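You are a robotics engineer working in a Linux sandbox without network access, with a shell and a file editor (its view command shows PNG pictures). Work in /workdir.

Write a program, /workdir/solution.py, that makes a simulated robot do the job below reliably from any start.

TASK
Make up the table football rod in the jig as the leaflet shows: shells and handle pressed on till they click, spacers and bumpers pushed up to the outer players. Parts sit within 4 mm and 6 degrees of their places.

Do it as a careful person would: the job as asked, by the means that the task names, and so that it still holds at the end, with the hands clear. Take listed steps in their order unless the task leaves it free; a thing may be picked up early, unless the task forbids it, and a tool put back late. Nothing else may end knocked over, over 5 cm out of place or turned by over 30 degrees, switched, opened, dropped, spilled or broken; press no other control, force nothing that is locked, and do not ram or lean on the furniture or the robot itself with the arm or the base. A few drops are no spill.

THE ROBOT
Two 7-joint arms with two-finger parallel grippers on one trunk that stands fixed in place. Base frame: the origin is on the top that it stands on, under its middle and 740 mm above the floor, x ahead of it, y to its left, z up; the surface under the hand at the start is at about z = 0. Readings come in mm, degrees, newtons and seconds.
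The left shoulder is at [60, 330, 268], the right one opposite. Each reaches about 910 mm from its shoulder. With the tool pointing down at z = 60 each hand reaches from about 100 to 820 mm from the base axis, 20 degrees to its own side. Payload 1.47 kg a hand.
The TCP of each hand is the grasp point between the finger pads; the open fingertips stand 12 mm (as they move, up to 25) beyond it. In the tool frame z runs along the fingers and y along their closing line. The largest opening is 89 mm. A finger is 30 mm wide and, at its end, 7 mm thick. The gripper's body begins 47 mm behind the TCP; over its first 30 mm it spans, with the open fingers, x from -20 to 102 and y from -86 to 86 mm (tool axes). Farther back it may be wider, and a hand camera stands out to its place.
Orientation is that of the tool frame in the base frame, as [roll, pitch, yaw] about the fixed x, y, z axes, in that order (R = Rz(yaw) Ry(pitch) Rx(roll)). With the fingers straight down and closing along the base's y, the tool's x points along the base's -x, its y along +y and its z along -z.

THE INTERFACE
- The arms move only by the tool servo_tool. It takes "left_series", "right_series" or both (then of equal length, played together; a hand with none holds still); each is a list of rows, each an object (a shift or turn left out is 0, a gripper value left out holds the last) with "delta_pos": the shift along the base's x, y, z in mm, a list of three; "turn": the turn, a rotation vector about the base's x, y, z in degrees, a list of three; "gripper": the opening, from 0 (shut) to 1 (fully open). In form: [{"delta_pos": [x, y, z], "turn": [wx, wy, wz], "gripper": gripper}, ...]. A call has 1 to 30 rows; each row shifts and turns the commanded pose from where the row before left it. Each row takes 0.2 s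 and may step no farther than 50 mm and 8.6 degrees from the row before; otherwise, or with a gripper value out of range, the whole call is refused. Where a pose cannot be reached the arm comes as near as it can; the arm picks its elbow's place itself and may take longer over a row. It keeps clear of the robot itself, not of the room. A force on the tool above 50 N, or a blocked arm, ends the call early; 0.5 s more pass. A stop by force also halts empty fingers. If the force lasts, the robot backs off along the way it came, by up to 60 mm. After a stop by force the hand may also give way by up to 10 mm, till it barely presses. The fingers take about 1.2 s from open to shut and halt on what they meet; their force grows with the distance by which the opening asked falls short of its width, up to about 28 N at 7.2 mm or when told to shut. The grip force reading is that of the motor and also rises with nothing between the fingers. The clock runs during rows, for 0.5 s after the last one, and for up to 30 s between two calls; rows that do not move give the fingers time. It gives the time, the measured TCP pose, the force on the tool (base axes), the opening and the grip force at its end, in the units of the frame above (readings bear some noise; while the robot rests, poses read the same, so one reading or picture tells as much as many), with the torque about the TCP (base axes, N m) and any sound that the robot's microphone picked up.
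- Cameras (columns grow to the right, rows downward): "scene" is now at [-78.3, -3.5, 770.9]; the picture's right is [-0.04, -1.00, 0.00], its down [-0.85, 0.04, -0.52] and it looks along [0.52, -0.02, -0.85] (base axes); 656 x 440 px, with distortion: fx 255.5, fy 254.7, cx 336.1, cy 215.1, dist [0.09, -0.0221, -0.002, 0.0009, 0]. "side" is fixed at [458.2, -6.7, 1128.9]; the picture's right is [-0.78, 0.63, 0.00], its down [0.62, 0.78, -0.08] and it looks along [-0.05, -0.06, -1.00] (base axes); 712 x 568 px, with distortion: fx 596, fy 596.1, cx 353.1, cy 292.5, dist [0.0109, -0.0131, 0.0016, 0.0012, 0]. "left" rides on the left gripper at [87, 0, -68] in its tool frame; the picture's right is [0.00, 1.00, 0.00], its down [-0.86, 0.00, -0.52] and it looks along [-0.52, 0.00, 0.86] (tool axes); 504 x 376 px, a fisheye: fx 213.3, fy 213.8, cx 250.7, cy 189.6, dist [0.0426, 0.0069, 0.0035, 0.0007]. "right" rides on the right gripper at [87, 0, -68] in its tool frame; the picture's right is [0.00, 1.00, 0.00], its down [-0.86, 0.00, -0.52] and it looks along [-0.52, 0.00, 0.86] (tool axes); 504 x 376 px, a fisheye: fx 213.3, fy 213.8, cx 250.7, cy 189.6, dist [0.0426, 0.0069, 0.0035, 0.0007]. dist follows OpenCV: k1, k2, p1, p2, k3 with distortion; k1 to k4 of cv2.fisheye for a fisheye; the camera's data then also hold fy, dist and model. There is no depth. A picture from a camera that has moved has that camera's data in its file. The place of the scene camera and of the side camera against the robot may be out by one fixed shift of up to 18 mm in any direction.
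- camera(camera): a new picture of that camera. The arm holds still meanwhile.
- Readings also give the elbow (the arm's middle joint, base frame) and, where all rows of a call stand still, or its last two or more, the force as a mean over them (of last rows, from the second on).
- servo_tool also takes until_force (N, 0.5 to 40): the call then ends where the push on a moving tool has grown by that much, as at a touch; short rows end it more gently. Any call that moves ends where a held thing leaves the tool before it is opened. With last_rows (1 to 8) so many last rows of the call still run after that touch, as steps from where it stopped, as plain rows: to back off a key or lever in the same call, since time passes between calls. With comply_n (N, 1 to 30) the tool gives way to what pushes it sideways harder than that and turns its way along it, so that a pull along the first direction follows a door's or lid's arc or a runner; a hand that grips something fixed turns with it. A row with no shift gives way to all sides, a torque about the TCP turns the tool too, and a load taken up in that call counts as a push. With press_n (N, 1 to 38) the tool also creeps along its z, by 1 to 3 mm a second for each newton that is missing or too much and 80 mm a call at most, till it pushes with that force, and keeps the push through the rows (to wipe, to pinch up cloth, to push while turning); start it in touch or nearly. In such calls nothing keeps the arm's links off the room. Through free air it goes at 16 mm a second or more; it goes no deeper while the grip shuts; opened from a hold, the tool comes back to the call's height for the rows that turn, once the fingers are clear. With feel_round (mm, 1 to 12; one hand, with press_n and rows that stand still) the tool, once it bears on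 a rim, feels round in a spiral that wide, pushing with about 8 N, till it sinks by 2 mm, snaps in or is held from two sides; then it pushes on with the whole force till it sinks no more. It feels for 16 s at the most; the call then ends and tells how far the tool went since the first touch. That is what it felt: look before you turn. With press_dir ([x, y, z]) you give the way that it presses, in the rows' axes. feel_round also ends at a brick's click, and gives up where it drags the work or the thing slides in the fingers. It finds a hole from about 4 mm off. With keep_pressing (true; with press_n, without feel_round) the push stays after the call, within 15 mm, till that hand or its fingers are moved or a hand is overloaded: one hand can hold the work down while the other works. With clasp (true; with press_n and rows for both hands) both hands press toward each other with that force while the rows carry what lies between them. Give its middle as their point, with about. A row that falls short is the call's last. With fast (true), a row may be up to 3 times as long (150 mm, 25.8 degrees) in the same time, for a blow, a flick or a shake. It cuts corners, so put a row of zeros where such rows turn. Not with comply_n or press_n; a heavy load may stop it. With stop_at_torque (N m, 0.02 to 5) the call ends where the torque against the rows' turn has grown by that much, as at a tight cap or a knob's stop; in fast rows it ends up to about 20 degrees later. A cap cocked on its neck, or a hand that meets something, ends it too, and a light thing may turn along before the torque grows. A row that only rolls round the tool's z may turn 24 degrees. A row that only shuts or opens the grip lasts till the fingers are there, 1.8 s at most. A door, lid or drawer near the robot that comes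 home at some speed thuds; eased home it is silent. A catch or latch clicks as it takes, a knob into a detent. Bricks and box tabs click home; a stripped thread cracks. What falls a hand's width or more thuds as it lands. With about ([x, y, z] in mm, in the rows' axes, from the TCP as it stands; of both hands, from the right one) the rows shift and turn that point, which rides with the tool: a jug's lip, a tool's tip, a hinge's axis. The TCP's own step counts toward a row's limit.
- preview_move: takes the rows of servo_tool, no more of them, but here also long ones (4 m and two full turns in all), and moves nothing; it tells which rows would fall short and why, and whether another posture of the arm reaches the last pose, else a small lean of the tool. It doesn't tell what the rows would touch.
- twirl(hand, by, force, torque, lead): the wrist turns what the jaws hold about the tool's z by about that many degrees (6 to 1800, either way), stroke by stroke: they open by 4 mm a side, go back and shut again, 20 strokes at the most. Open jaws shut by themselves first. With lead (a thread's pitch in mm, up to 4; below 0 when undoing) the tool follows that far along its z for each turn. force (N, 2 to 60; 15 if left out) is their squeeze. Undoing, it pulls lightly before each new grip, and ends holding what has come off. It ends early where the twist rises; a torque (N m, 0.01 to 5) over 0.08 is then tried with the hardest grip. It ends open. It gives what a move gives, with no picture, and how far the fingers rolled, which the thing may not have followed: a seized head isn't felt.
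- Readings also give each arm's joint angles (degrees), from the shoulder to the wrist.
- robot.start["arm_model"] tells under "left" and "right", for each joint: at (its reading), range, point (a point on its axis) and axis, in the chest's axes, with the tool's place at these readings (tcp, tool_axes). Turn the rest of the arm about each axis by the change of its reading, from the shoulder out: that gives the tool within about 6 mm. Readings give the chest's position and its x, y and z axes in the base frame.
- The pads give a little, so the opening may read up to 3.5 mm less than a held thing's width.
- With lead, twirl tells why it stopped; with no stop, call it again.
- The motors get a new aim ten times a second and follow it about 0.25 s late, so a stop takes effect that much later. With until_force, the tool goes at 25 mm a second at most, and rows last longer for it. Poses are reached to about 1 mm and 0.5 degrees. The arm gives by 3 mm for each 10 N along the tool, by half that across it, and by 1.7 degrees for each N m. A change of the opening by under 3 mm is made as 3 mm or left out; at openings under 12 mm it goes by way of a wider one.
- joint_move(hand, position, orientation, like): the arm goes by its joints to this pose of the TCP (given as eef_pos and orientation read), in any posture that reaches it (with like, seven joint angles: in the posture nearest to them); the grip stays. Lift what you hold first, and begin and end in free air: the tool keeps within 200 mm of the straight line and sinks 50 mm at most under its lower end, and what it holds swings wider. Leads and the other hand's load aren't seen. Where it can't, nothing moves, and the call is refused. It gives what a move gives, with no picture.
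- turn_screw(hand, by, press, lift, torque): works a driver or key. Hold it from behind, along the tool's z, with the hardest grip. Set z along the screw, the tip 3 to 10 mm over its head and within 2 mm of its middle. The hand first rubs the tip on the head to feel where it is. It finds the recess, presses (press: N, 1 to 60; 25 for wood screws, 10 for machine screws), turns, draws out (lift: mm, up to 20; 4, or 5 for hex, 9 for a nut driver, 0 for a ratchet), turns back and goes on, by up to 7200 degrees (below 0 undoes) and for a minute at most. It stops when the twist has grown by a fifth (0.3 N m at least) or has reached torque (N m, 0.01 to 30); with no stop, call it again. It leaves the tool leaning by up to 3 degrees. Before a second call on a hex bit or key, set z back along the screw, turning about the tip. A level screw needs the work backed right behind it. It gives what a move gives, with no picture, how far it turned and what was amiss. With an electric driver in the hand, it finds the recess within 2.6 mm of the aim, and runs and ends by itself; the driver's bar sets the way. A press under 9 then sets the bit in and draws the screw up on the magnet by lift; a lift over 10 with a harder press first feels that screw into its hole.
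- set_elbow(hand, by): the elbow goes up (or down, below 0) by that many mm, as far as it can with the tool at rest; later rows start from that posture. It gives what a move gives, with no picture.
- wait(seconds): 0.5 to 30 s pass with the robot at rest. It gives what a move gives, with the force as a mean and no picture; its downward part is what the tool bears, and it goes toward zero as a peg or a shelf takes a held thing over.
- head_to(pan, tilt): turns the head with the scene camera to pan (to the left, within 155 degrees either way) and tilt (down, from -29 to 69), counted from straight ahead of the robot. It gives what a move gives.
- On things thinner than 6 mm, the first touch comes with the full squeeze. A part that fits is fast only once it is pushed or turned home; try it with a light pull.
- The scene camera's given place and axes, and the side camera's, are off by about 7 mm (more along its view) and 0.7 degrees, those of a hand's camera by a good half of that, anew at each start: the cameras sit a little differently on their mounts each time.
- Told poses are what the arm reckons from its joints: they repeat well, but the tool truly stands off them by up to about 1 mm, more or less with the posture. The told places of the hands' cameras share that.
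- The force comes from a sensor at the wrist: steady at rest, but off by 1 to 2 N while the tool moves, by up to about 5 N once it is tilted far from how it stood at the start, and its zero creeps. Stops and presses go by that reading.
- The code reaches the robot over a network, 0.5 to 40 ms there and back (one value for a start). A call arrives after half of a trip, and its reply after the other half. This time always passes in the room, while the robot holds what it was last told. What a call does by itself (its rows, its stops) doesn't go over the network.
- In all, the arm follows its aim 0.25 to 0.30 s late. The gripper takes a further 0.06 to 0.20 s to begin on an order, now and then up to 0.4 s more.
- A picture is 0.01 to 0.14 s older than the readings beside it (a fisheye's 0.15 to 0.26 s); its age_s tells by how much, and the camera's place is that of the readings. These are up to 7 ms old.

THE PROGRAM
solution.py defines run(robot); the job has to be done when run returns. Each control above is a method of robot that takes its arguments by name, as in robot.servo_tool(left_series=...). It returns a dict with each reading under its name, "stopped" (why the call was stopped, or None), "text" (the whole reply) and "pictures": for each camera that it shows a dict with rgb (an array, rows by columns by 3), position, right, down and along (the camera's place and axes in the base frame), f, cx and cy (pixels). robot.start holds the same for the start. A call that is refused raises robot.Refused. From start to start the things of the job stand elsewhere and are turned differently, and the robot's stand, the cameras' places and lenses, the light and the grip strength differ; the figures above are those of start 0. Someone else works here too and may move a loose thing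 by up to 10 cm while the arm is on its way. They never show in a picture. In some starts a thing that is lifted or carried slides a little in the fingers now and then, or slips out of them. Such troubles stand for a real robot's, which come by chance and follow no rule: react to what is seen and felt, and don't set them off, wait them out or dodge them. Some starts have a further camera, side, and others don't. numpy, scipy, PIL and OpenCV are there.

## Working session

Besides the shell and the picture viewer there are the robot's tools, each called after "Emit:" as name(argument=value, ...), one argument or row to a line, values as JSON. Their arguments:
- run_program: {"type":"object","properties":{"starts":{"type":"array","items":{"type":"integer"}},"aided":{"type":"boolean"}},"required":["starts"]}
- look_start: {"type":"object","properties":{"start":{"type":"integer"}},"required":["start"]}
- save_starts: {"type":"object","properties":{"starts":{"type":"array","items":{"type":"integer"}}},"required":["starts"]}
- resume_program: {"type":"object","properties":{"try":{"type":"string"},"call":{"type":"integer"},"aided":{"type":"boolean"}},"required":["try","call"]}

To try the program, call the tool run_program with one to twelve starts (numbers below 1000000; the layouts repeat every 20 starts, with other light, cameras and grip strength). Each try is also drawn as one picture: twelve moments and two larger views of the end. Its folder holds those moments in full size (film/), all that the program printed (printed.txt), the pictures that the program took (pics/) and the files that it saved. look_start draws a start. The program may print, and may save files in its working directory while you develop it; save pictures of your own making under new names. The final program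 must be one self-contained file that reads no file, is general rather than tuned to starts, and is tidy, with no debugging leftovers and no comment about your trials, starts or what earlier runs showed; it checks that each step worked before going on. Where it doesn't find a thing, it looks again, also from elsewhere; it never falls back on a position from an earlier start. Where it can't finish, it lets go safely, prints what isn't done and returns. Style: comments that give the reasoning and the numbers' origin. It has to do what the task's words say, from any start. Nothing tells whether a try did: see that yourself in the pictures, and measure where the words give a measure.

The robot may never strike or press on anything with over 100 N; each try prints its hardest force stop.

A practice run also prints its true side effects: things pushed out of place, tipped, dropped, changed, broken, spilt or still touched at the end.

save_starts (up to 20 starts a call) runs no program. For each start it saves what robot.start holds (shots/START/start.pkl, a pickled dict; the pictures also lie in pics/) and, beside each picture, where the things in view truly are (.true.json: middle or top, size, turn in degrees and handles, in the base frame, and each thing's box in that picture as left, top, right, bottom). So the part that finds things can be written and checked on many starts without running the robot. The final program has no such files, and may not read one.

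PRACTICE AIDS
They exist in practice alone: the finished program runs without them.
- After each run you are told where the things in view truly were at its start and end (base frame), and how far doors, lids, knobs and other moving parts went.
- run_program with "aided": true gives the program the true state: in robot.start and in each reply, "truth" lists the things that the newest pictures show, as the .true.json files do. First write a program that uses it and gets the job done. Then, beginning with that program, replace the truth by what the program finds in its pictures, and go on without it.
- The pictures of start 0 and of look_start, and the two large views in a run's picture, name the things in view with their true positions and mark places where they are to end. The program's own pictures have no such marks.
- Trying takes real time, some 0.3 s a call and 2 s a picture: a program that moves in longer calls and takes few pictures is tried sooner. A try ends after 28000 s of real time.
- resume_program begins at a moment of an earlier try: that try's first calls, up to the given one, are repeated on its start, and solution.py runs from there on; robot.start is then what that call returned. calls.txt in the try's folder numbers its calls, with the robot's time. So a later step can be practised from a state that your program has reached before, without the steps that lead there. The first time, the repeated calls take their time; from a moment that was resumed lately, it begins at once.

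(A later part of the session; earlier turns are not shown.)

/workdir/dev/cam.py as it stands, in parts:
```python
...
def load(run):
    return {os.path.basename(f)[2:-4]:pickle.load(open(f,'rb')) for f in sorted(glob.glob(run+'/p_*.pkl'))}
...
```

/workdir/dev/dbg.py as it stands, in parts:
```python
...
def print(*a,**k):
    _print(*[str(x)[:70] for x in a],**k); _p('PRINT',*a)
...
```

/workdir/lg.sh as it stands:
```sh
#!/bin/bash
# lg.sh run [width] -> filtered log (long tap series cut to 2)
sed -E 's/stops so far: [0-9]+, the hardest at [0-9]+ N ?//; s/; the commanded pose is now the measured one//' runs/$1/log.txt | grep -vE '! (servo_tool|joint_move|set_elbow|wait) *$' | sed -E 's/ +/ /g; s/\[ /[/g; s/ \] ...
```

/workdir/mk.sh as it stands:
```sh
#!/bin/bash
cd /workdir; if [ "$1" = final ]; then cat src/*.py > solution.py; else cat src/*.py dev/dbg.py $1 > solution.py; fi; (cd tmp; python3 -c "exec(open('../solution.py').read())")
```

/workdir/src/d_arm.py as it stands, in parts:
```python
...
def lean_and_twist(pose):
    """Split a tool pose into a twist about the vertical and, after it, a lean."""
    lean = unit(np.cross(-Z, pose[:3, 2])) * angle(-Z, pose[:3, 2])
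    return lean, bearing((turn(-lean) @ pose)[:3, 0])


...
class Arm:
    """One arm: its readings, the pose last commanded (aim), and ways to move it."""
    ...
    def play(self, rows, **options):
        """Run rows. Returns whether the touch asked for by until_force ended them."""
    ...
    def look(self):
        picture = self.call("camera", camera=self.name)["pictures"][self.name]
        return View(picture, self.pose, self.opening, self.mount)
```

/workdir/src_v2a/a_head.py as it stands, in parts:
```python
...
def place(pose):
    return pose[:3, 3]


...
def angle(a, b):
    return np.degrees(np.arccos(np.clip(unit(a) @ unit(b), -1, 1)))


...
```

```bash
cd /workdir; ./lg.sh 024_start30 190 | sed -n '/DROP rod/,$p' | head -70
```

```text
c163 DROP rod row 5
c167 truth [(array([204., -124., 38]), 0.0, 90)] hand [205.4 -137.5 88.9]
c167 PRINT Setback: dropped on purpose.
c180 STUDY rod [38, 39, 40] [205.5 -91.2 38] -> ro [204.4 -91.8 36.9] up [0 0 1] err [0.5 -0.3 -0.8] 0.1 tilt 90
c185 fit inspect back [41, 42] [0 -0.3 0.3 0.1 -0.2 -0] share 0.74 pres 0.58 err [-0.2 0.3 -0.2] -0.0 tilt 0
c191 fit inspect back [43, 44] [0.2 0.3 -0.1 0 -0.7 -0.4] share 0.78 pres 0.62 err [-0.2 -0.1 -0.6] -0.4 tilt 0
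c195 fit inspect back [45, 46] [0.5 0.4 0 0 -0.2 0.3] share 0.82 pres 0.66 err [0 -0.9 -0.5] 0.3 tilt 0
c198 TAKE right rod cost 10 w 14 [204.4 -91.8 36.9] tw 90/0 -> [204.7 -90.3 38] tw 90/0
c202 fit locate rod [47] [-0.4 -2.1 -0.1 0 0 0.2] share 0.84 pres 0.82 err [0.7 0 -0.9] 0.3 tilt 90
c205 PRINT Setback: the jaws shut to 3.0 mm, not on the rod.
c209 PRINT Setback: the right hand fell short of its aim.
c214 ! servo_tool heard: thud
c234 STUDY rod [54, 55, 56] [326 26 30] -> ro [325.3 24.5 26.2] up [-0.1 0 1] err [0 0 0.3] -1.1 tilt 85
c243 STUDY handle [57, 58, 59] [370.6 -153.7 16.5] -> ha [368.7 -153.5 16.1] up [0 0 1] err [-0.3 -0.5 0.1] 88.1 tilt 89
c251 STUDY bumper [60, 61, 62] [442 -305.4 15] -> bu [444.5 -306.2 21.9] up [0 0.2 1] err [-0.5 -0.2 -0.1] -88.1 tilt 87
c257 STUDY bumper [63, 64, 65] [366.8 -39.8 15] -> bu [364.8 -40.5 14.9] up [-1 -0.1 0] err [-0.2 -0.5 -0.1] -1.6 tilt 90
c257 seen lea bat rod ro[326 26]/62:0.75 ro[218 -138]/57:0.60 ro[-31 -386]/26:0.60 ha[371 -154]/90:0.92 ha[339 -126]/6:0.64 ha[340 -181]/-3:0.64 bu[442 -305]/88:0.91 bu[367 -40]/6:0.90 bu[69
c262 fit inspect back [66, 67] [0.4 0.8 0.7 0.1 -0.1 0.1] share 0.66 pres 0.58 err [0.2 -0.5 0.2] 0.2 tilt 0
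c269 fit inspect back [68, 69] [-0.3 0.2 0.2 0.1 -0.7 -0] share 0.86 pres 0.74 err [-0.8 -0.2 -0.4] 0.0 tilt 0
c273 fit inspect back [70, 71] [0.5 1 0.6 0 -0.7 0.2] share 0.87 pres 0.78 err [0 -0.4 0.1] 0.2 tilt 0
c273 PRINT Setback: no hand can bring the rod to its place.
c281 STUDY rod [72, 73, 74] [325.3 24.5 26.2] -> ro [325.9 24.7 27.1] up [-0.1 0 1] err [0.6 0.1 1.1] -1.1 tilt 85
c286 fit inspect back [75, 76] [-0.1 0.5 0.3 0.1 -0.4 0.5] share 0.65 pres 0.60 err [-0.4 -0.9 -0.2] 0.5 tilt 0
c292 fit inspect back [77, 78] [0 0.3 -0.5 0 -0.7 -0.1] share 0.86 pres 0.77 err [-0.4 -0.1 -1] -0.1 tilt 0
c296 fit inspect back [79, 80] [0.4 0.9 -0.2 0 -0.7 -0.2] share 0.88 pres 0.78 err [-0.1 -0.4 -0.7] -0.2 tilt 0
c296 PRINT Setback: no hand can bring the rod to its place.
c304 STUDY rod [81, 82, 83] [325.9 24.7 27.1] -> ro [325.6 24.7 26.7] up [-0.1 0 1] err [0.4 0.2 0.7] -1.0 tilt 85
c309 fit inspect back [84, 85] [0.2 0.9 0.3 0 -0.3 0.4] share 0.67 pres 0.58 err [-0.1 -0.5 -0.2] 0.4 tilt 0
c314 fit inspect back [86, 87] [-0.2 0.4 0.3 0.1 -0.1 -0.2] share 0.81 pres 0.76 err [-0.5 0 -0.2] -0.2 tilt 0
c319 fit inspect back [88, 89] [0.2 0.5 0.1 0 -0.6 0.1] share 0.90 pres 0.74 err [-0.3 -0.8 -0.4] 0.1 tilt 0
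c319 PRINT Setback: no hand can bring the rod to its place.
c327 STUDY rod [90, 91, 92] [325.6 24.7 26.7] -> ro [325.4 24.5 26.1] up [-0.1 0 1] err [0.2 0 0.3] -0.9 tilt 85
c332 fit inspect back [93, 94] [0.1 0.6 0.3 0.1 -0.1 0.1] share 0.69 pres 0.58 err [-0.1 -0.8 -0.2] 0.1 tilt 0
c338 fit inspect back [95, 96] [-0.1 0.1 0 0 -0.7 -0] share 0.88 pres 0.77 err [-0.6 -0.2 -0.5] -0.0 tilt 0
c342 fit inspect back [97, 98] [0.6 0.4 0.1 0 -0.3 0.1] share 0.85 pres 0.76 err [0.2 -0.9 -0.4] 0.1 tilt 0
c342 PRINT Setback: no hand can bring the rod to its place.
c350 STUDY rod [99, 100, 101] [325.4 24.5 26.1] -> ro [325.6 24.3 26.6] up [-0.1 0 1] err [0.4 -0.2 0.7] -1.0 tilt 85
c355 fit inspect back [102, 103] [0 0.5 0.1 0.1 -0.2 0.6] share 0.64 pres 0.59 err [-0.3 -0.8 -0.4] 0.6 tilt 0
c361 fit inspect back [104, 105] [0 0.1 -0.1 0 -0.7 0.2] share 0.88 pres 0.74 err [-0.4 -0.2 -0.6] 0.2 tilt 0
c365 fit inspect back [106, 107] [0.5 0.5 -0.1 0 -0.7 0.4] share 0.88 pres 0.75 err [0 -0.9 -0.6] 0.4 tilt 0
c365 PRINT Setback: no hand can bring the rod to its place.
c373 STUDY rod [108, 109, 110] [325.6 24.3 26.6] -> ro [325.4 24.2 25.9] up [-0.1 0 1] err [0.1 -0.3 0.1] -1.3 tilt 85
c378 fit inspect back [111, 112] [0 0.5 0.2 0.1 -0.1 0.6] share 0.63 pres 0.59 err [-0.2 -0.9 -0.3] 0.6 tilt 0
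c386 fit inspect back [113, 114] [0.1 0.1 0.2 0.1 -0.7 -0.2] share 0.87 pres 0.73 err [-0.3 -0.3 -0.3] -0.1 tilt 0
c390 fit inspect back [115, 116] [0.2 0.7 0.3 0 -0.7 0.1] share 0.88 pres 0.77 err [-0.3 -0.7 -0.2] 0.1 tilt 0
c390 PRINT Setback: no hand can bring the rod to its place.
c398 STUDY rod [117, 118, 119] [325.4 24.2 25.9] -> ro [325.6 24.7 26.2] up [-0.1 0 1] err [0.3 0.1 0.1] -1.1 tilt 85
c403 fit inspect back [120, 121] [0 0.6 0.2 0.1 -0.1 0.2] share 0.63 pres 0.58 err [-0.2 -0.8 -0.3] 0.2 tilt 0
c410 fit inspect back [122, 123] [-0.1 0.4 0 0 -0.9 -0.1] share 0.86 pres 0.76 err [-0.6 0 -0.5] -0.1 tilt 0
c414 fit inspect back [124, 125] [1 0.5 0.6 0 -0.4 0.2] share 0.87 pres 0.76 err [0.6 -0.9 0.1] 0.3 tilt 0
c414 PRINT Setback: no hand can bring the rod to its place.
c422 STUDY rod [126, 127, 128] [325.6 24.7 26.2] -> ro [325.8 24.5 26.7] up [-0.1 0 1] err [0.6 0 0.6] -1.0 tilt 85
c427 fit inspect back [129, 130] [0.4 0.5 0 0.1 -0.3 0.5] share 0.63 pres 0.58 err [0.1 -0.9 -0.5] 0.5 tilt 0
c434 fit inspect back [131, 132] [-0.2 0.2 -0.3 0 -0.6 0.1] share 0.88 pres 0.74 err [-0.7 -0.1 -0.8] 0.1 tilt 0
c438 fit inspect back [133, 134] [0.2 0.8 0.1 0 -0.8 -0] share 0.86 pres 0.77 err [-0.4 -0.5 -0.4] 0.0 tilt 0
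c438 PRINT Setback: no hand can bring the rod to its place.
c446 STUDY rod [135, 136, 137] [325.8 24.5 26.7] -> ro [325.6 24.8 26.7] up [-0.1 0 1] err [0.5 0.2 0.4] -0.8 tilt 85
c451 fit inspect back [138, 139] [-0.4 0.6 0.3 0.1 -0.2 0.7] share 0.65 pres 0.58 err [-0.7 -0.7 -0.2] 0.7 tilt 0
c457 fit inspect back [140, 141] [-0.2 0.2 -0.3 0 -0.8 0] share 0.88 pres 0.75 err [-0.7 -0.2 -0.8] 0.1 tilt 0
c461 fit inspect back [142, 143] [0.6 0.7 0.1 0 0 0.3] share 0.87 pres 0.76 err [0.2 -0.6 -0.4] 0.3 tilt 0
c461 PRINT Setback: no hand can bring the rod to its place.
c469 STUDY rod [144, 145, 146] [325.6 24.8 26.7] -> ro [325.6 24.3 26.5] up [-0.1 0 1] err [0.2 -0.2 0.6] -1.3 tilt 85
c474 fit inspect back [147, 148] [0.1 0.7 0.3 0.1 -0.2 0.3] share 0.66 pres 0.58 err [-0.1 -0.6 -0.2] 0.3 tilt 0
c481 fit inspect back [149, 150] [-0.4 0.2 -0.2 0 -0.5 0.1] share 0.85 pres 0.74 err [-0.8 -0.1 -0.7] 0.1 tilt 0
c485 fit inspect back [151, 152] [0.4 0.8 0.4 0 -0.5 -0] share 0.88 pres 0.78 err [-0.1 -0.6 -0.1] 0.0 tilt 0
c485 PRINT Setback: no hand can bring the rod to its place.
c493 STUDY rod [153, 154, 155] [325.6 24.3 26.5] -> ro [325.3 24.4 27] up [-0.1 0 1] err [0.3 -0.3 0.6] -0.7 tilt 85
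c499 fit inspect back [156, 157] [0 0.6 0.3 0.1 -0.1 0.5] share 0.65 pres 0.60 err [-0.3 -0.7 -0.2] 0.6 tilt 0
c505 fit inspect back [158, 159] [0 0.3 -0.1 0 -0.8 0] share 0.86 pres 0.76 err [-0.5 0 -0.6] 0.1 tilt 0
c509 fit inspect back [160, 161] [0.4 0.8 0 0 -0.8 0.1] share 0.87 pres 0.78 err [-0.1 -0.5 -0.5] 0.2 tilt 0
```

```bash
cd /workdir; grep -h "feel centre_rod" runs/02[24]*/log.txt | awk '{print $NF}' | sort -n | tr '\n' ' '; echo; sed -n '198,215p' runs/024_start30/calls.txt | cut -c1-420; ls runs/024_start30 | head -8
```

```text
13.4 13.4 13.4 13.5 13.5 13.5 13.5 13.6 13.6 13.6 13.6 13.6 13.6 13.7 13.7 13.7 13.7 
198 365.3 s preview_move
199 369.7 s servo_tool
200 370.9 s joint_move
201 371.9 s servo_tool
202 371.9 s camera
203 373.0 s servo_tool
204 375.0 s servo_tool
205 376.7 s servo_tool
206 378.1 s servo_tool
207 379.5 s servo_tool
208 380.9 s servo_tool
209 384.4 s servo_tool
210 385.8 s servo_tool
211 387.2 s servo_tool
212 390.6 s servo_tool
213 391.9 s joint_move
214 394.3 s servo_tool
215 394.3 s camera
calls.txt
film
film.png
fits.pkl
log.txt
pics
printed.txt
solution.py
```

```bash
cd /workdir; ls runs/024_start30/film; cat > dev/g1.py <<'E'

def run(robot):
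    a=Arm(robot,'right')
    print(a.opening, a.reply['right_finger_force'], place(a.pose), a.force)
    for g in (20,16,14,12,10,7,4,0):
        a.play([{"gripper": g/89},{},{}]); print(g,a.opening,a.reply['right_finger_force'],place(a.pose),a.force,[ (np.array(x['centre'])) for x in a.reply['truth'] if 'steel' in x['name']])
    a.look()
E
./mk.sh dev/g1.py
```

```text
00_0s.png
01_41s.png
02_93s.png
03_151s.png
04_214s.png
05_299s.png
06_472s.png
07_655s.png
08_817s.png
09_965s.png
10_1191s.png
11_1330s.png
```

Emit:
resume_program(
  try="024_start30",
  call=204,
  aided=true,
)

```text
start 30: the program crashed; ended at 381 s after 5 calls; force stops 1, the hardest at 66 N; side effects: football spare rod is still touched; picture: runs/026_start30/film.png
truly, at the start (base frame, mm): player back shell middle [202.0, 264.0, 10.0], turned 174.0 degrees; player back shell middle [304.0, 252.0, 10.0], turned -147.0 degrees; player back shell middle [498.0, 135.0, 10.0], turned 75.0 degrees; steel rod middle [333.0, -160.0, 30.0], turned 1.0 degrees; nylon spacer middle [399.0, 18.0, 22.0], turned 92.0 degrees; rubber bumper middle [401.0, -37.0, 25.0], turned 92.0 degrees; nylon spacer middle [408.0, -257.0, 22.0], turned 92.0 degrees; rubber bumper middle [410.0, -312.0, 25.0], turned 92.0 degrees; player front shell middle [275.0, -378.0, 7.0], turned 121.0 degrees; player front shell middle [287.0, -508.0, 7.0], turned -83.0 degrees; player front shell middle [255.0, -653.0, 7.0], turned -121.0 degrees; rod handle middle [405.0, -149.0, 27.0], turned -88.0 degrees; leaflet middle [552.0, -156.0, 133.0], turned -92.0 degrees; grooved batten middle [405.0, -147.0, 6.0], turned -88.0 degrees; rod rest middle [334.0, -157.0, 16.0], turned -89.0 degrees
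truly, at the end (base frame, mm): player back shell middle [191.0, -240.0, 34.0], turned -90.0 degrees; player back shell middle [205.0, -1.0, 22.0], turned -117.0 degrees; player back shell middle [191.0, -90.0, 34.0], turned -90.0 degrees; steel rod middle [205.0, -118.0, 71.0], turned -19.0 degrees; nylon spacer middle [399.0, 18.0, 22.0], turned 92.0 degrees; rubber bumper middle [401.0, -37.0, 25.0], turned 92.0 degrees; nylon spacer middle [408.0, -257.0, 22.0], turned 92.0 degrees; rubber bumper middle [410.0, -312.0, 25.0], turned 92.0 degrees; player front shell middle [275.0, -378.0, 7.0], turned 121.0 degrees; player front shell middle [287.0, -508.0, 7.0], turned -83.0 degrees; player front shell middle [255.0, -653.0, 7.0], turned -121.0 degrees; rod handle middle [405.0, -149.0, 27.0], turned -88.0 degrees; rod rest middle [334.0, -157.0, 16.0], turned -88.0 degrees; grooved batten middle [405.0, -147.0, 6.0], turned -88.0 degrees; leaflet middle [552.0, -156.0, 133.0], turned -92.0 degrees
28.1 0.0 [ 204.6 -136.7   49.6] [ 0.6 -0.5  0.4]
20 20.0 0.1 [ 204.6 -136.7   49.5] [ 0.5 -0.4  0.3] [array([ 204., -124.,   38.])]
16 15.9 0.1 [ 204.6 -136.7   49.5] [ 0.4 -0.7  0.3] [array([ 204., -124.,   38.])]
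14 13.7 1.7 [ 204.6 -136.8   49.4] [ 0.2 -0.7  0.3] [array([ 205., -124.,   38.])]
Traceback (most recent call last):
  File "solution.py", line 1978, in run
    a.play([{"gripper": g/89},{},{}]); print(g,a.opening,a.reply['right_finger_force'],place(a.pose),a.force,[ (np.array(x['centre'])) for x in a.reply['truth'] if 'steel' in x['name']])
    ~~~~~~^^^^^^^^^^^^^^^^^^^^^^^^^^^
  File "solution.py", line 848, in play
    raise Trouble(stopped)
<run_path>.Trouble: stopped in row 3 (right hand): the force on the tool passed its limit at 66 N (the readings are from after the stop); the commanded pose is now the measured one
```

View /workdir/runs/026_start30/film.png

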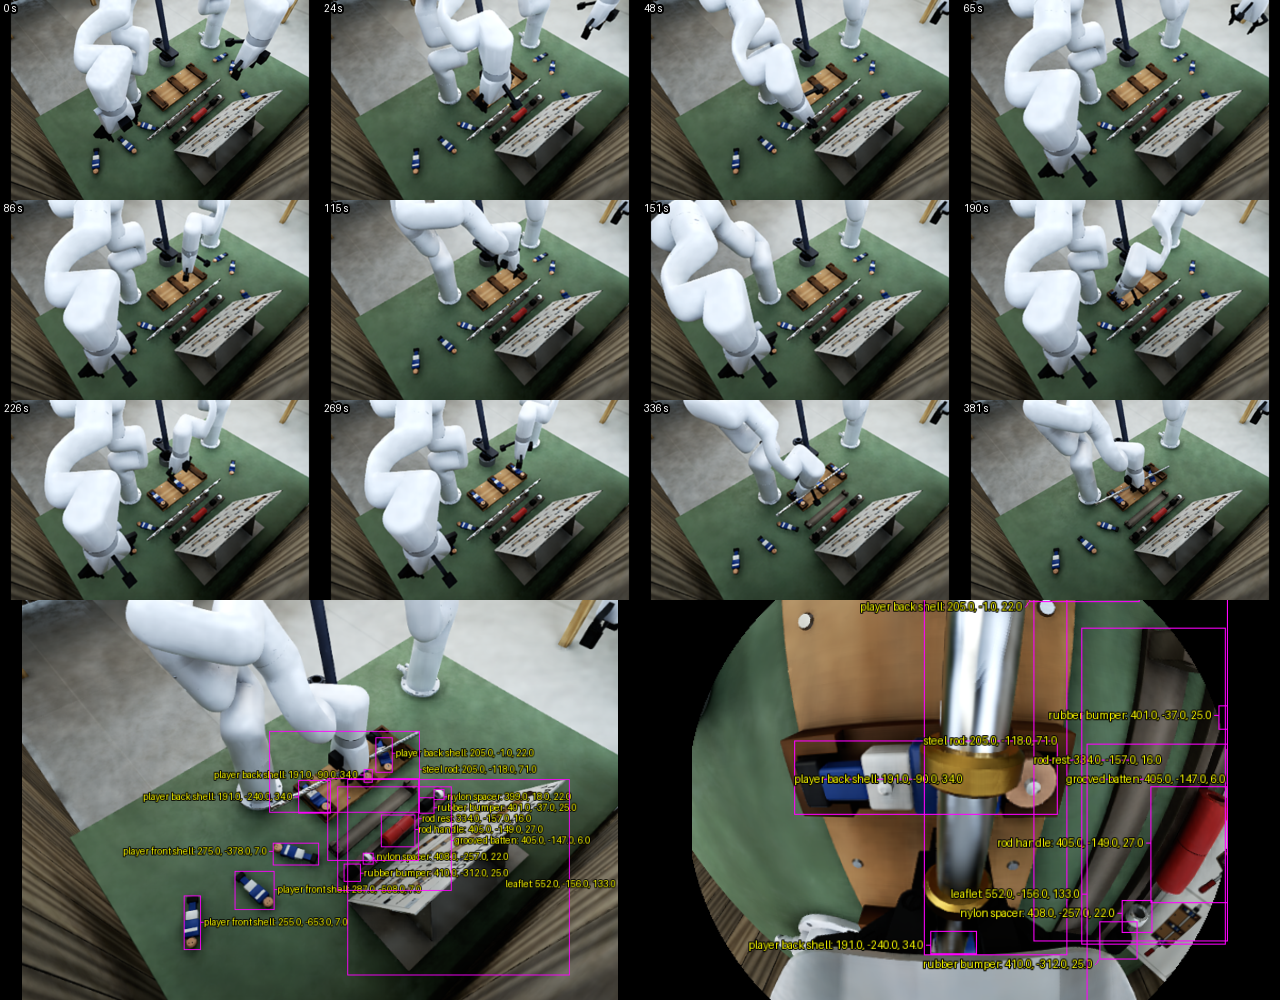

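```bash
cd /workdir; ./mk.sh; ls runs | tail -5; cat runs/026_start30/calls.txt | tail -6; ./lg.sh 024_start30 190 | sed -n '/TAKE right rod/,/DROP/p' | head -8
```

```text
024_start32
024_start33
024_start37
025_start37
026_start30
204 375.0 s servo_tool
205 376.0 s wait
206 377.4 s servo_tool
207 378.8 s servo_tool
208 379.9 s servo_tool
209 381.4 s servo_tool
c156 TAKE right rod cost 15 w 14 [331.6 -127.6 30] tw 92/0 -> [204.7 -90.3 38] tw 90/0
c159 fit locate rod [37] [0.9 -1.4 -0.1 0 0 0] share 0.84 pres 0.76 err [0.5 0.6 -0.1] 1.0 tilt 90
c163 DROP rod row 5
c198 TAKE right rod cost 10 w 14 [204.4 -91.8 36.9] tw 90/0 -> [204.7 -90.3 38] tw 90/0
c202 fit locate rod [47] [-0.4 -2.1 -0.1 0 0 0.2] share 0.84 pres 0.82 err [0.7 0 -0.9] 0.3 tilt 90
c205 PRINT Setback: the jaws shut to 3.0 mm, not on the rod.
c209 PRINT Setback: the right hand fell short of its aim.
c214 ! servo_tool heard: thud
```

```bash
cd /workdir; for r in runs/02[124]_*; do echo -n "$r: "; grep -E "TAKE|left the tool|Setback: (a|the jaws|the .* slid)" $r/log.txt | grep -v "PRINT Setback: stopped" | sed -E 's/.*TAKE [a-z]+ (..).*/\1/; s/.*left the tool.*/SLIP/; s/.*does not lie where.*/MOVED/; s/.*jaws shut.*/MISS/; s/.*slid too.*/SLID/; s/.*not to be found.*/NF/' | head -30 | tr '\n' ' '; echo; done; cat dev/t9.py; cat dev/s1.py; cat dev/lib.py
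```

```text
runs/021_start20: ba ba ba ro fr fr fr sp sp bu bu bu ha 
runs/021_start24: ba ba ba ro fr fr fr sp sp bu bu ha ha ha ha ha ha ha 
runs/021_start26: ba ba MOVED ba ba SLIP ba ba ba ba 
runs/021_start35: ba ba ba ro fr fr fr fr sp sp bu bu ha ha ha ha ha 
runs/021_start36: ba ba ba ba ba ba ba ba ba NF ba MISS NF NF ba ba fr fr fr fr SLIP ro fr fr fr 
runs/021_start37: ba ba ba ba ba ba ba fr ro fr fr fr sp sp bu bu ha 
runs/022_start21: ba ba ba fr fr SLIP ro fr fr fr sp sp bu bu ha 
runs/022_start22: ba ba ba fr ro fr fr fr sp sp bu bu ha 
runs/022_start23: ba ba ba ro fr fr fr sp sp bu bu ha 
runs/022_start25: ba ba ba ro fr fr fr sp sp bu bu ha 
runs/022_start27: ba ba ba ba ro fr fr fr sp sp bu bu ha 
runs/022_start28: ba ba MOVED ba ba ba fr SLIP fr ro fr fr fr sp sp bu bu ha 
runs/022_start29: ba ba ba ro fr fr fr sp sp bu bu ha 
runs/022_start30: ba ba ba ro fr fr fr sp sp bu bu ha 
runs/022_start31: ba ba ba fr MOVED ro fr fr fr sp sp bu bu bu ha 
runs/022_start32: ba ba ba fr ro fr fr fr sp sp bu bu ha 
runs/022_start33: ba ba ba ro fr fr fr sp sp bu bu ha 
runs/022_start34: ba ba ba ba ro fr fr fr SLIP fr sp sp bu bu ha 
runs/024_start20: ba ba ba ro fr fr fr MISS fr fr sp sp sp bu bu bu ha 
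runs/024_start22: ba ba ba fr ro ro fr fr fr sp sp sp bu bu bu ha ha 
runs/024_start23: ba ba ba ro ro fr MOVED fr fr fr fr sp sp sp sp 
runs/024_start25: ba ba ba ba ro fr fr fr fr fr sp sp 
runs/024_start27: ba ba ba ba ro ro fr fr fr sp sp sp bu bu bu ha 
runs/024_start29: ba ba ba ro ro fr fr fr sp sp sp bu bu bu ha ha 
runs/024_start30: ba ba ba ro ro MISS 
runs/024_start32: ba ba ba ba fr ro fr fr fr sp sp sp bu bu bu ha ha 
runs/024_start33: ba ba ba ba ro fr fr fr sp sp sp bu bu bu ha ha 
runs/024_start37: ba ba ba ba fr ro fr fr fr 
# offline planner test on the true layouts
from lib import *
JIGS={0:(240,-90),1:(190,-90),2:(190,-40),3:(240,10),4:(240,-90),5:(190,-90),6:(240,10),7:(240,-90),8:(190,-90),9:(240,-140),10:(190,-90),11:(240,-90),12:(240,10),13:(240,10),14:(240,10),15:(140,-40),16:(140,-40),17:(240,210),18:(240,-140),19:(240,10)}
def thing(t):
    n=t['name']; x,y,z=t['centre']; a=t['yaw']
    if 'back' in n: return Thing(BACK,flat(x,y,0,a+90))
    if 'front' in n: return Thing(FRONT,flat(x,y,0,a+90))
    if 'steel' in n: return Thing(ROD,flat(x,y,30,a+90)@shift(32.5*X))
    if 'spacer' in n: return Thing(SPACER,flat(x,y,22.5,a))
    if 'bumper' in n: return Thing(BUMPER,flat(x,y,25,a))
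    if 'handle' in n: return Thing(HANDLE,flat(x,y,27,a+180))
    if 'batten' in n: return Thing(BATTEN,flat(x,y,0,a+90))
    if 'rest' in n: return Thing(REST,flat(x,y,0,a+90))
    return Thing(LEAFLET,flat(x,y,0,a+90)@shift(-96.5*X))
def mk(n):
    a=Arm.__new__(Arm); a.name=n; a.side=1 if n=='left' else -1; a.shoulder=np.array([60,330*a.side,268.]); a.shunned=[]; a.pose=tool_pose([400,300*a.side,300],0); return a
def bench(s):
    T={}
    for f in glob.glob(f'../shots/{s}/pics/*.true.json'):
        for t in json.load(open(f))['things']: T[(t['name'],tuple(t['centre']))]=thing(t)
    B=Bench(); B.jig=flat(*JIGS[s],0,0); B.loose=[t for t in T.values() if t.model in HOLDS]; B.fixtures={t.model:t for t in T.values() if t.model not in HOLDS}
    return B
arms=[mk('left'),mk('right')]
def d(p,B):
    a,b=p.source@p.hold.tool,p.target@p.hold.tool; w=way_out(p.arm,Thing(p.part.model,p.source),p.hold,B.things(p.part))
    return '%s%s:%.0f(%.0f/%.0f>%.0f/%.0f)%s'%(p.arm.name[0].upper(),p.part.model.name[:2],p.cost,lean_and_twist(a)[1],angle(a[:3,2],-Z),lean_and_twist(b)[1],angle(b[:3,2],-Z),'S%.0f'%norm(w) if w.any() else '')
if __name__=='__main__':
  for s in map(int,sys.argv[1:]):
    B=bench(s); t=time.time(); o=[]
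    def stage(part,seat):
        sp=B.spots(arms,part,seat)
        for _ in range(8):
            Q=B.plans(arms,part,list(islice(sp,8)),-25*Z,False)
            if Q:
                o.append('STAGE['+d(Q[0],B)+str(place(Q[0].target)[:2].round())+']'); B.loose=[x for x in B.loose if x is not part]+[Thing(part.model,Q[0].target)]; return True
    i=0
    while i<len(STEPS) and len(o)<20:
        st=STEPS[i]; und=lambda m:[x for x in STEPS[i:] if x.model is m]
        if st.model is ROD:
            A=copy(B); A.loose=[x for x in A.loose if x.model is not ROD]+[Thing(ROD,B.jig@st.seat)]
            if any((not P or P[0].cost>DETOUR) and stage(part,B.jig@l.seat) for l,part,P in A.allot(arms,und(FRONT))): continue
        _,part,P=B.allot(arms,und(st.model))[0]
        if st.model in SHELLS and (not P or P[0].cost>DETOUR) and stage(part,B.jig@st.seat): continue
        if not P: o.append('FAIL '+st.name); break
        o.append(d(P[0],B)); B.loose=[x for x in B.loose if x is not part]; B.placed[st]=Thing(st.model,B.jig@st.seat); i+=1
        if st.model in PUSHES:
            Q=B.pushes(arms,B.placed[st],unit(st.run_in)*(P[0].hold.short+6)*(st.model is not ROD))
            if Q: b=Q[0].target@Q[0].hold.tool; o[-1]+='p%s%.0f/%.0f/%.0f'%(Q[0].arm.name[0].upper(),Q[0].cost,lean_and_twist(b)[1],angle(b[:3,2],-Z))
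            else: o[-1]+='NOPUSH'
        if st.model not in SLEEVES and not B.viewpoints(arms,place(B.placed[st].pose),2)[1]: o[-1]+='NOVIEW'
    print(s,round(time.time()-t),*o,flush=True)
# replay the studies of runs against the truth:  s1.py 'glob' [all]
from lib import *
from ds import KEY,CEN
MM={m.name:m for m in (BACK,FRONT,ROD,SPACER,BUMPER,HANDLE,STAND,JIG,WALLS,LEAFLET,BATTEN,REST)}
def studies(pat):
    for r in sorted(glob.glob('../runs/'+pat)):
        if not os.path.exists(r+'/studies.pkl'): continue
        for name,guess,vs,known in pickle.load(open(r+'/studies.pkl','rb')):
            yield r[8:],MM[name],guess,vs,[Thing(MM[n],p) for n,p in known]
def views(r,vs): return [loadv(f'../runs/{r}/v_{n:03d}.pkl') for n in vs]
def judge(m,p,guess,V):
    c=carry(guess if p is None else p,CEN.get(m,[0,0,0])); T=[x for v in V for x in v.d['truth'] if KEY[m] in x['name']]
    if not T: return p is None,'no truth'
    x=min(T,key=lambda x:norm(x['centre']-c)); t='true %s t%d'%(np.array(x['centre']),x['tilt'])
    if p is None: return False,'NONE, %.0f from guess '%norm((x['centre']-c)[:2])+t
    tilt=angle(p[:3,2],Z) if m in SHELLS else angle(p[:3,0],Z); dt=abs(tilt-x['tilt'])
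    if m not in SHELLS: dt=min(dt,abs(180-tilt-x['tilt']))
    return norm(c-x['centre'])<2.5 and dt<7,'err %s dtilt %.0f '%((c-x['centre']).round(1),dt)+t
if __name__=='__main__':
    n=g=0
    for r,m,guess,vs,known in studies(sys.argv[1]):
        V=views(r,vs); t=time.time(); o=make_out(m,guess,V,known); ok,s=judge(*(o or (m,None)),guess,V); n+=1; g+=ok
        if not ok or len(sys.argv)>2: print(r,m.name,vs[0],s)
    print(g,'of',n,'good; %.1f s each'%(time.time()-t))
import glob,pickle,json,os,time,sys
exec(''.join(open(f).read() for f in sorted(glob.glob('/workdir/src/*.py'))))
np.set_printoptions(precision=2,suppress=True,linewidth=200)
def save(n,im): cv2.imwrite('/workdir/tmp/'+n+'.png',np.ascontiguousarray(im[...,::-1]))
def loadv(f,mount=None):
    d=pickle.load(open(f,'rb')); v=View(d['pic'],d['pose'],d['opening'],d['mount'] if mount is None else mount); v.d=d; return v
def draw(v,model,pose,im=None,f=3,reach=3):
    if im is None: im=cv2.resize((255*np.clip(v.tone/1.6,0,1)).astype(np.uint8),None,fx=f,fy=f,interpolation=cv2.INTER_CUBIC)
    P,uv,n,w=find_edges(model,pose,v,reach)
    for a,b,ww in zip(v.project(carry(pose,P)),uv,w):
        a=tuple(np.int32((a+.5)*f)); b=tuple(np.int32((b+.5)*f))
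        if ww>.3: cv2.line(im,a,b,(255,255,0))
        cv2.circle(im,a,1,(0,255,0) if ww>.3 else (255,0,255),-1)
    return im
def crop(v,im,pose,w=420,h=420,f=3):
    c=v.project(place(pose))*f; return cv2.getRectSubPix(im,(w,h),(float(c[0]),float(c[1])))
def tile(I,n):
    while len(I)%n: I.append(I[0]*0)
    return np.vstack([np.hstack(I[i:i+n]) for i in range(0,len(I),n)])
def loadp(f,hand,mount):
    d=pickle.load(open(f,'rb')); s=d['state']
    P=shift(s[hand+'_eef_pos']); P[:3,:3]=Rotation.from_euler('xyz',s[hand+'_orientation'],degrees=True).as_matrix()
    v=View(d['pictures'][hand],P,s[hand+'_opening'],np.array(mount,float)); v.d=d; return v
def pic(v): return np.ascontiguousarray((255*np.clip(v.tone/1.6,0,1)).astype(np.uint8))
```

```bash
cd /workdir; for r in runs/022_start{21,27,28,31} runs/024_start27; do echo $r; grep -B2 -A1 "fell short" $r/log.txt | sed -E 's/ +/ /g' | cut -c1-260 | head -9; done
```

```text
runs/022_start21
c449 862s ! servo_tool the left tool went since the first touch: [2.7, -1.7, 10.7] 6
c449 862s round l went [ 2.9 -55.3 10. ] F [ 0.8 7. -2.5] g 29.5
c451 865s PRINT Setback: the left hand fell short of its aim.
c459 878s feel push l [ -0. -12. 0.] -> True went [ 0.1 -6.8 -0.9] at [205.1 128.1 55.3] F [0.2 1.3 0.1] g 17.5
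runs/022_start27
c371 726s ! servo_tool the left tool went since the first touch: [0.2, -1.8, 10.0] 6
c371 726s round l went [ 0. -55.4 10.1] F [ 0.4 6.5 -1.3] g 29.7
c373 729s PRINT Setback: the left hand fell short of its aim.
c382 743s feel push l [ -0. -12. 0.] -> True went [ 0.2 -6.7 -0.2] at [255.2 127.9 56. ] F [ 1. 0.8 -0.2] g 17.5
runs/022_start28
c451 894s ! servo_tool the left tool went since the first touch: [0.6, -1.8, 12.9] 6
c451 894s round l went [ 0.5 -55.7 12.2] F [-1.1 6. -2.6] g 28.9
c453 898s PRINT Setback: the left hand fell short of its aim.
c461 911s feel push l [ -0. -12. 0.] -> True went [-0. -6.5 0.1] at [206.1 128.3 56.3] F [0.2 1.3 0.5] g 17.9
runs/022_start31
c472 967s ! servo_tool the right tool went since the first touch: [-2.7, -0.4, 5.9] 6
c472 967s round r went [ -2. -53.7 6.7] F [5.1 5.9 1.3] g 29.6
c474 971s PRINT Setback: the right hand fell short of its aim.
c485 996s feel push l [ 0. -12. 0.] -> True went [ 1.1 -6.7 0. ] at [256.6 128.1 56.2] F [-0.4 0.2 0.9] g 18.4
runs/024_start27
c556 1029s STUDY handle [82, 83, 84] [ 254. -446.7 38. ] -> None err [289. -11.7 21. ] -75.2 tilt 89
c575 1073s ! servo_tool left hand out of reach, approached as far as the arm can: row 20 (row 20: the arm would meet the other arm; short by 20.0 mm and 1.0 degrees)
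c575 1073s PRINT Setback: the left hand fell short of its aim.
c602 1128s ! servo_tool right hand out of reach, approached as far as the arm can: row 25 (row 25: the arm would meet the robot's body; short by 4.0 mm and 8.0 degrees)
c602 1128s PRINT Setback: the right hand fell short of its aim.
c605 1133s ! servo_tool right hand out of reach, approached as far as the arm can: row 5 (row 5: the arm would meet the robot's body; short by 7.0 mm and 1.0 degrees)
c605 1133s PRINT Setback: the right hand fell short of its aim.
c608 1137s ! servo_tool right hand out of reach, approached as far as the arm can: row 2 (row 2: the arm would meet the robot's body; short by 13.0 mm and 2.0 degrees)
c608 1137s PRINT Setback: the right hand fell short of its aim.
```

```bash
cd /workdir/dev; sed -n '/^c556/,/^c605/p' ../runs/024_start27/log.txt | sed -E 's/ +/ /g' | cut -c1-200; python3 - <<'E'
from lib import *
for f in sorted(glob.glob('../runs/024_start27/v_*.pkl'))[82:]:
    d=pickle.load(open(f,'rb')); print(d['call'],d['hand'],place(d['pose']).round(),round(lean_and_twist(d['pose'])[1]),round(angle(d['pose'][:3,2],-Z)),np.round(d['joints']))
AM=pickle.load(open('../shots/0/start.pkl','rb'))['arm_model']; print(AM['left']['range'],AM['right']['range'])
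E
```

```text
c556 1029s STUDY handle [82, 83, 84] [ 254. -446.7 38. ] -> None err [289. -11.7 21. ] -75.2 tilt 89
c575 1073s ! servo_tool left hand out of reach, approached as far as the arm can: row 20 (row 20: the arm would meet the other arm; short by 20.0 mm and 1.0 degrees)
c575 1073s PRINT Setback: the left hand fell short of its aim.
c602 1128s ! servo_tool right hand out of reach, approached as far as the arm can: row 25 (row 25: the arm would meet the robot's body; short by 4.0 mm and 8.0 degrees)
c602 1128s PRINT Setback: the right hand fell short of its aim.
c605 1133s ! servo_tool right hand out of reach, approached as far as the arm can: row 5 (row 5: the arm would meet the robot's body; short by 7.0 mm and 1.0 degrees)
550 right [ 255. -399.  110.] 90 0 [ -20.  -50.    1.  176.    1.   54. -110.]
553 right [ 254. -400.  109.] -45 0 [-17. -50.  -4. 176.  -3.  54.  27.]
556 right [ 254. -400.  110.] -180 0 [-21. -51.   2. 177.   2.  54. 159.]
561 right [ 400. -129.  280.] 90 15 [ 34. -21. -10. 132.  11.  64. -69.]
564 right [ 400. -379.  280.] 90 15 [ -10.  -23.   -6.  131.   12.   77. -109.]
566 right [ 400. -629.  280.] 90 5 [ -20.   -2.  -23.  110.    3.   76. -134.]
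570 left [ 400. -129.  280.] -90 15 [ 31.  10.  21. 101.   7.  58. -42.]
572 left [400. 121. 280.] -90 15 [ 18. -20.   5. 131.  18.  64. -74.]
574 left [400. 370. 280.] -90 5 [  6. -26. -13. 133.  -1.  74. -96.]
580 left [ 400. -129.  280.] -90 15 [ 13.  11.  40. 101.   2.  58. -38.]
582 left [399. 120. 280.] -90 15 [ -1. -22.  22. 131.  24.  67. -79.]
584 left [399. 370. 280.] -90 5 [ -13.  -26.    2.  133.    6.   74. -103.]
588 right [ 400. -130.  280.] 90 15 [ 18. -21.   4. 132.  17.  65. -74.]
590 right [ 400. -380.  280.] 90 15 [   5.  -25.  -19.  131.    7.   76. -104.]
592 right [ 400. -628.  280.] 90 5 [  -4.   -3.  -38.  110.    2.   75. -133.]
596 right [ 105. -489.  111.] 135 25 [-64. -32.  -0. 165.  -8.  71. 166.]
598 right [  77. -489.  111.] 135 25 [-67. -35.  -3. 167. -12.  71. 162.]
601 right [ -35. -418.  110.] -135 20 [-134.  -48.   -3.  173.   -2.   74.    0.]
[[-175.0, 175.0], [-116.0, 118.0], [-175.0, 175.0], [-3.0, 181.0], [-175.0, 175.0], [-95.0, 178.0], [-175.0, 175.0]] [[-175.0, 175.0], [-116.0, 118.0], [-175.0, 175.0], [-3.0, 181.0], [-175.0, 175.0], [-95.0, 178.0], [-175.0, 175.0]]
```

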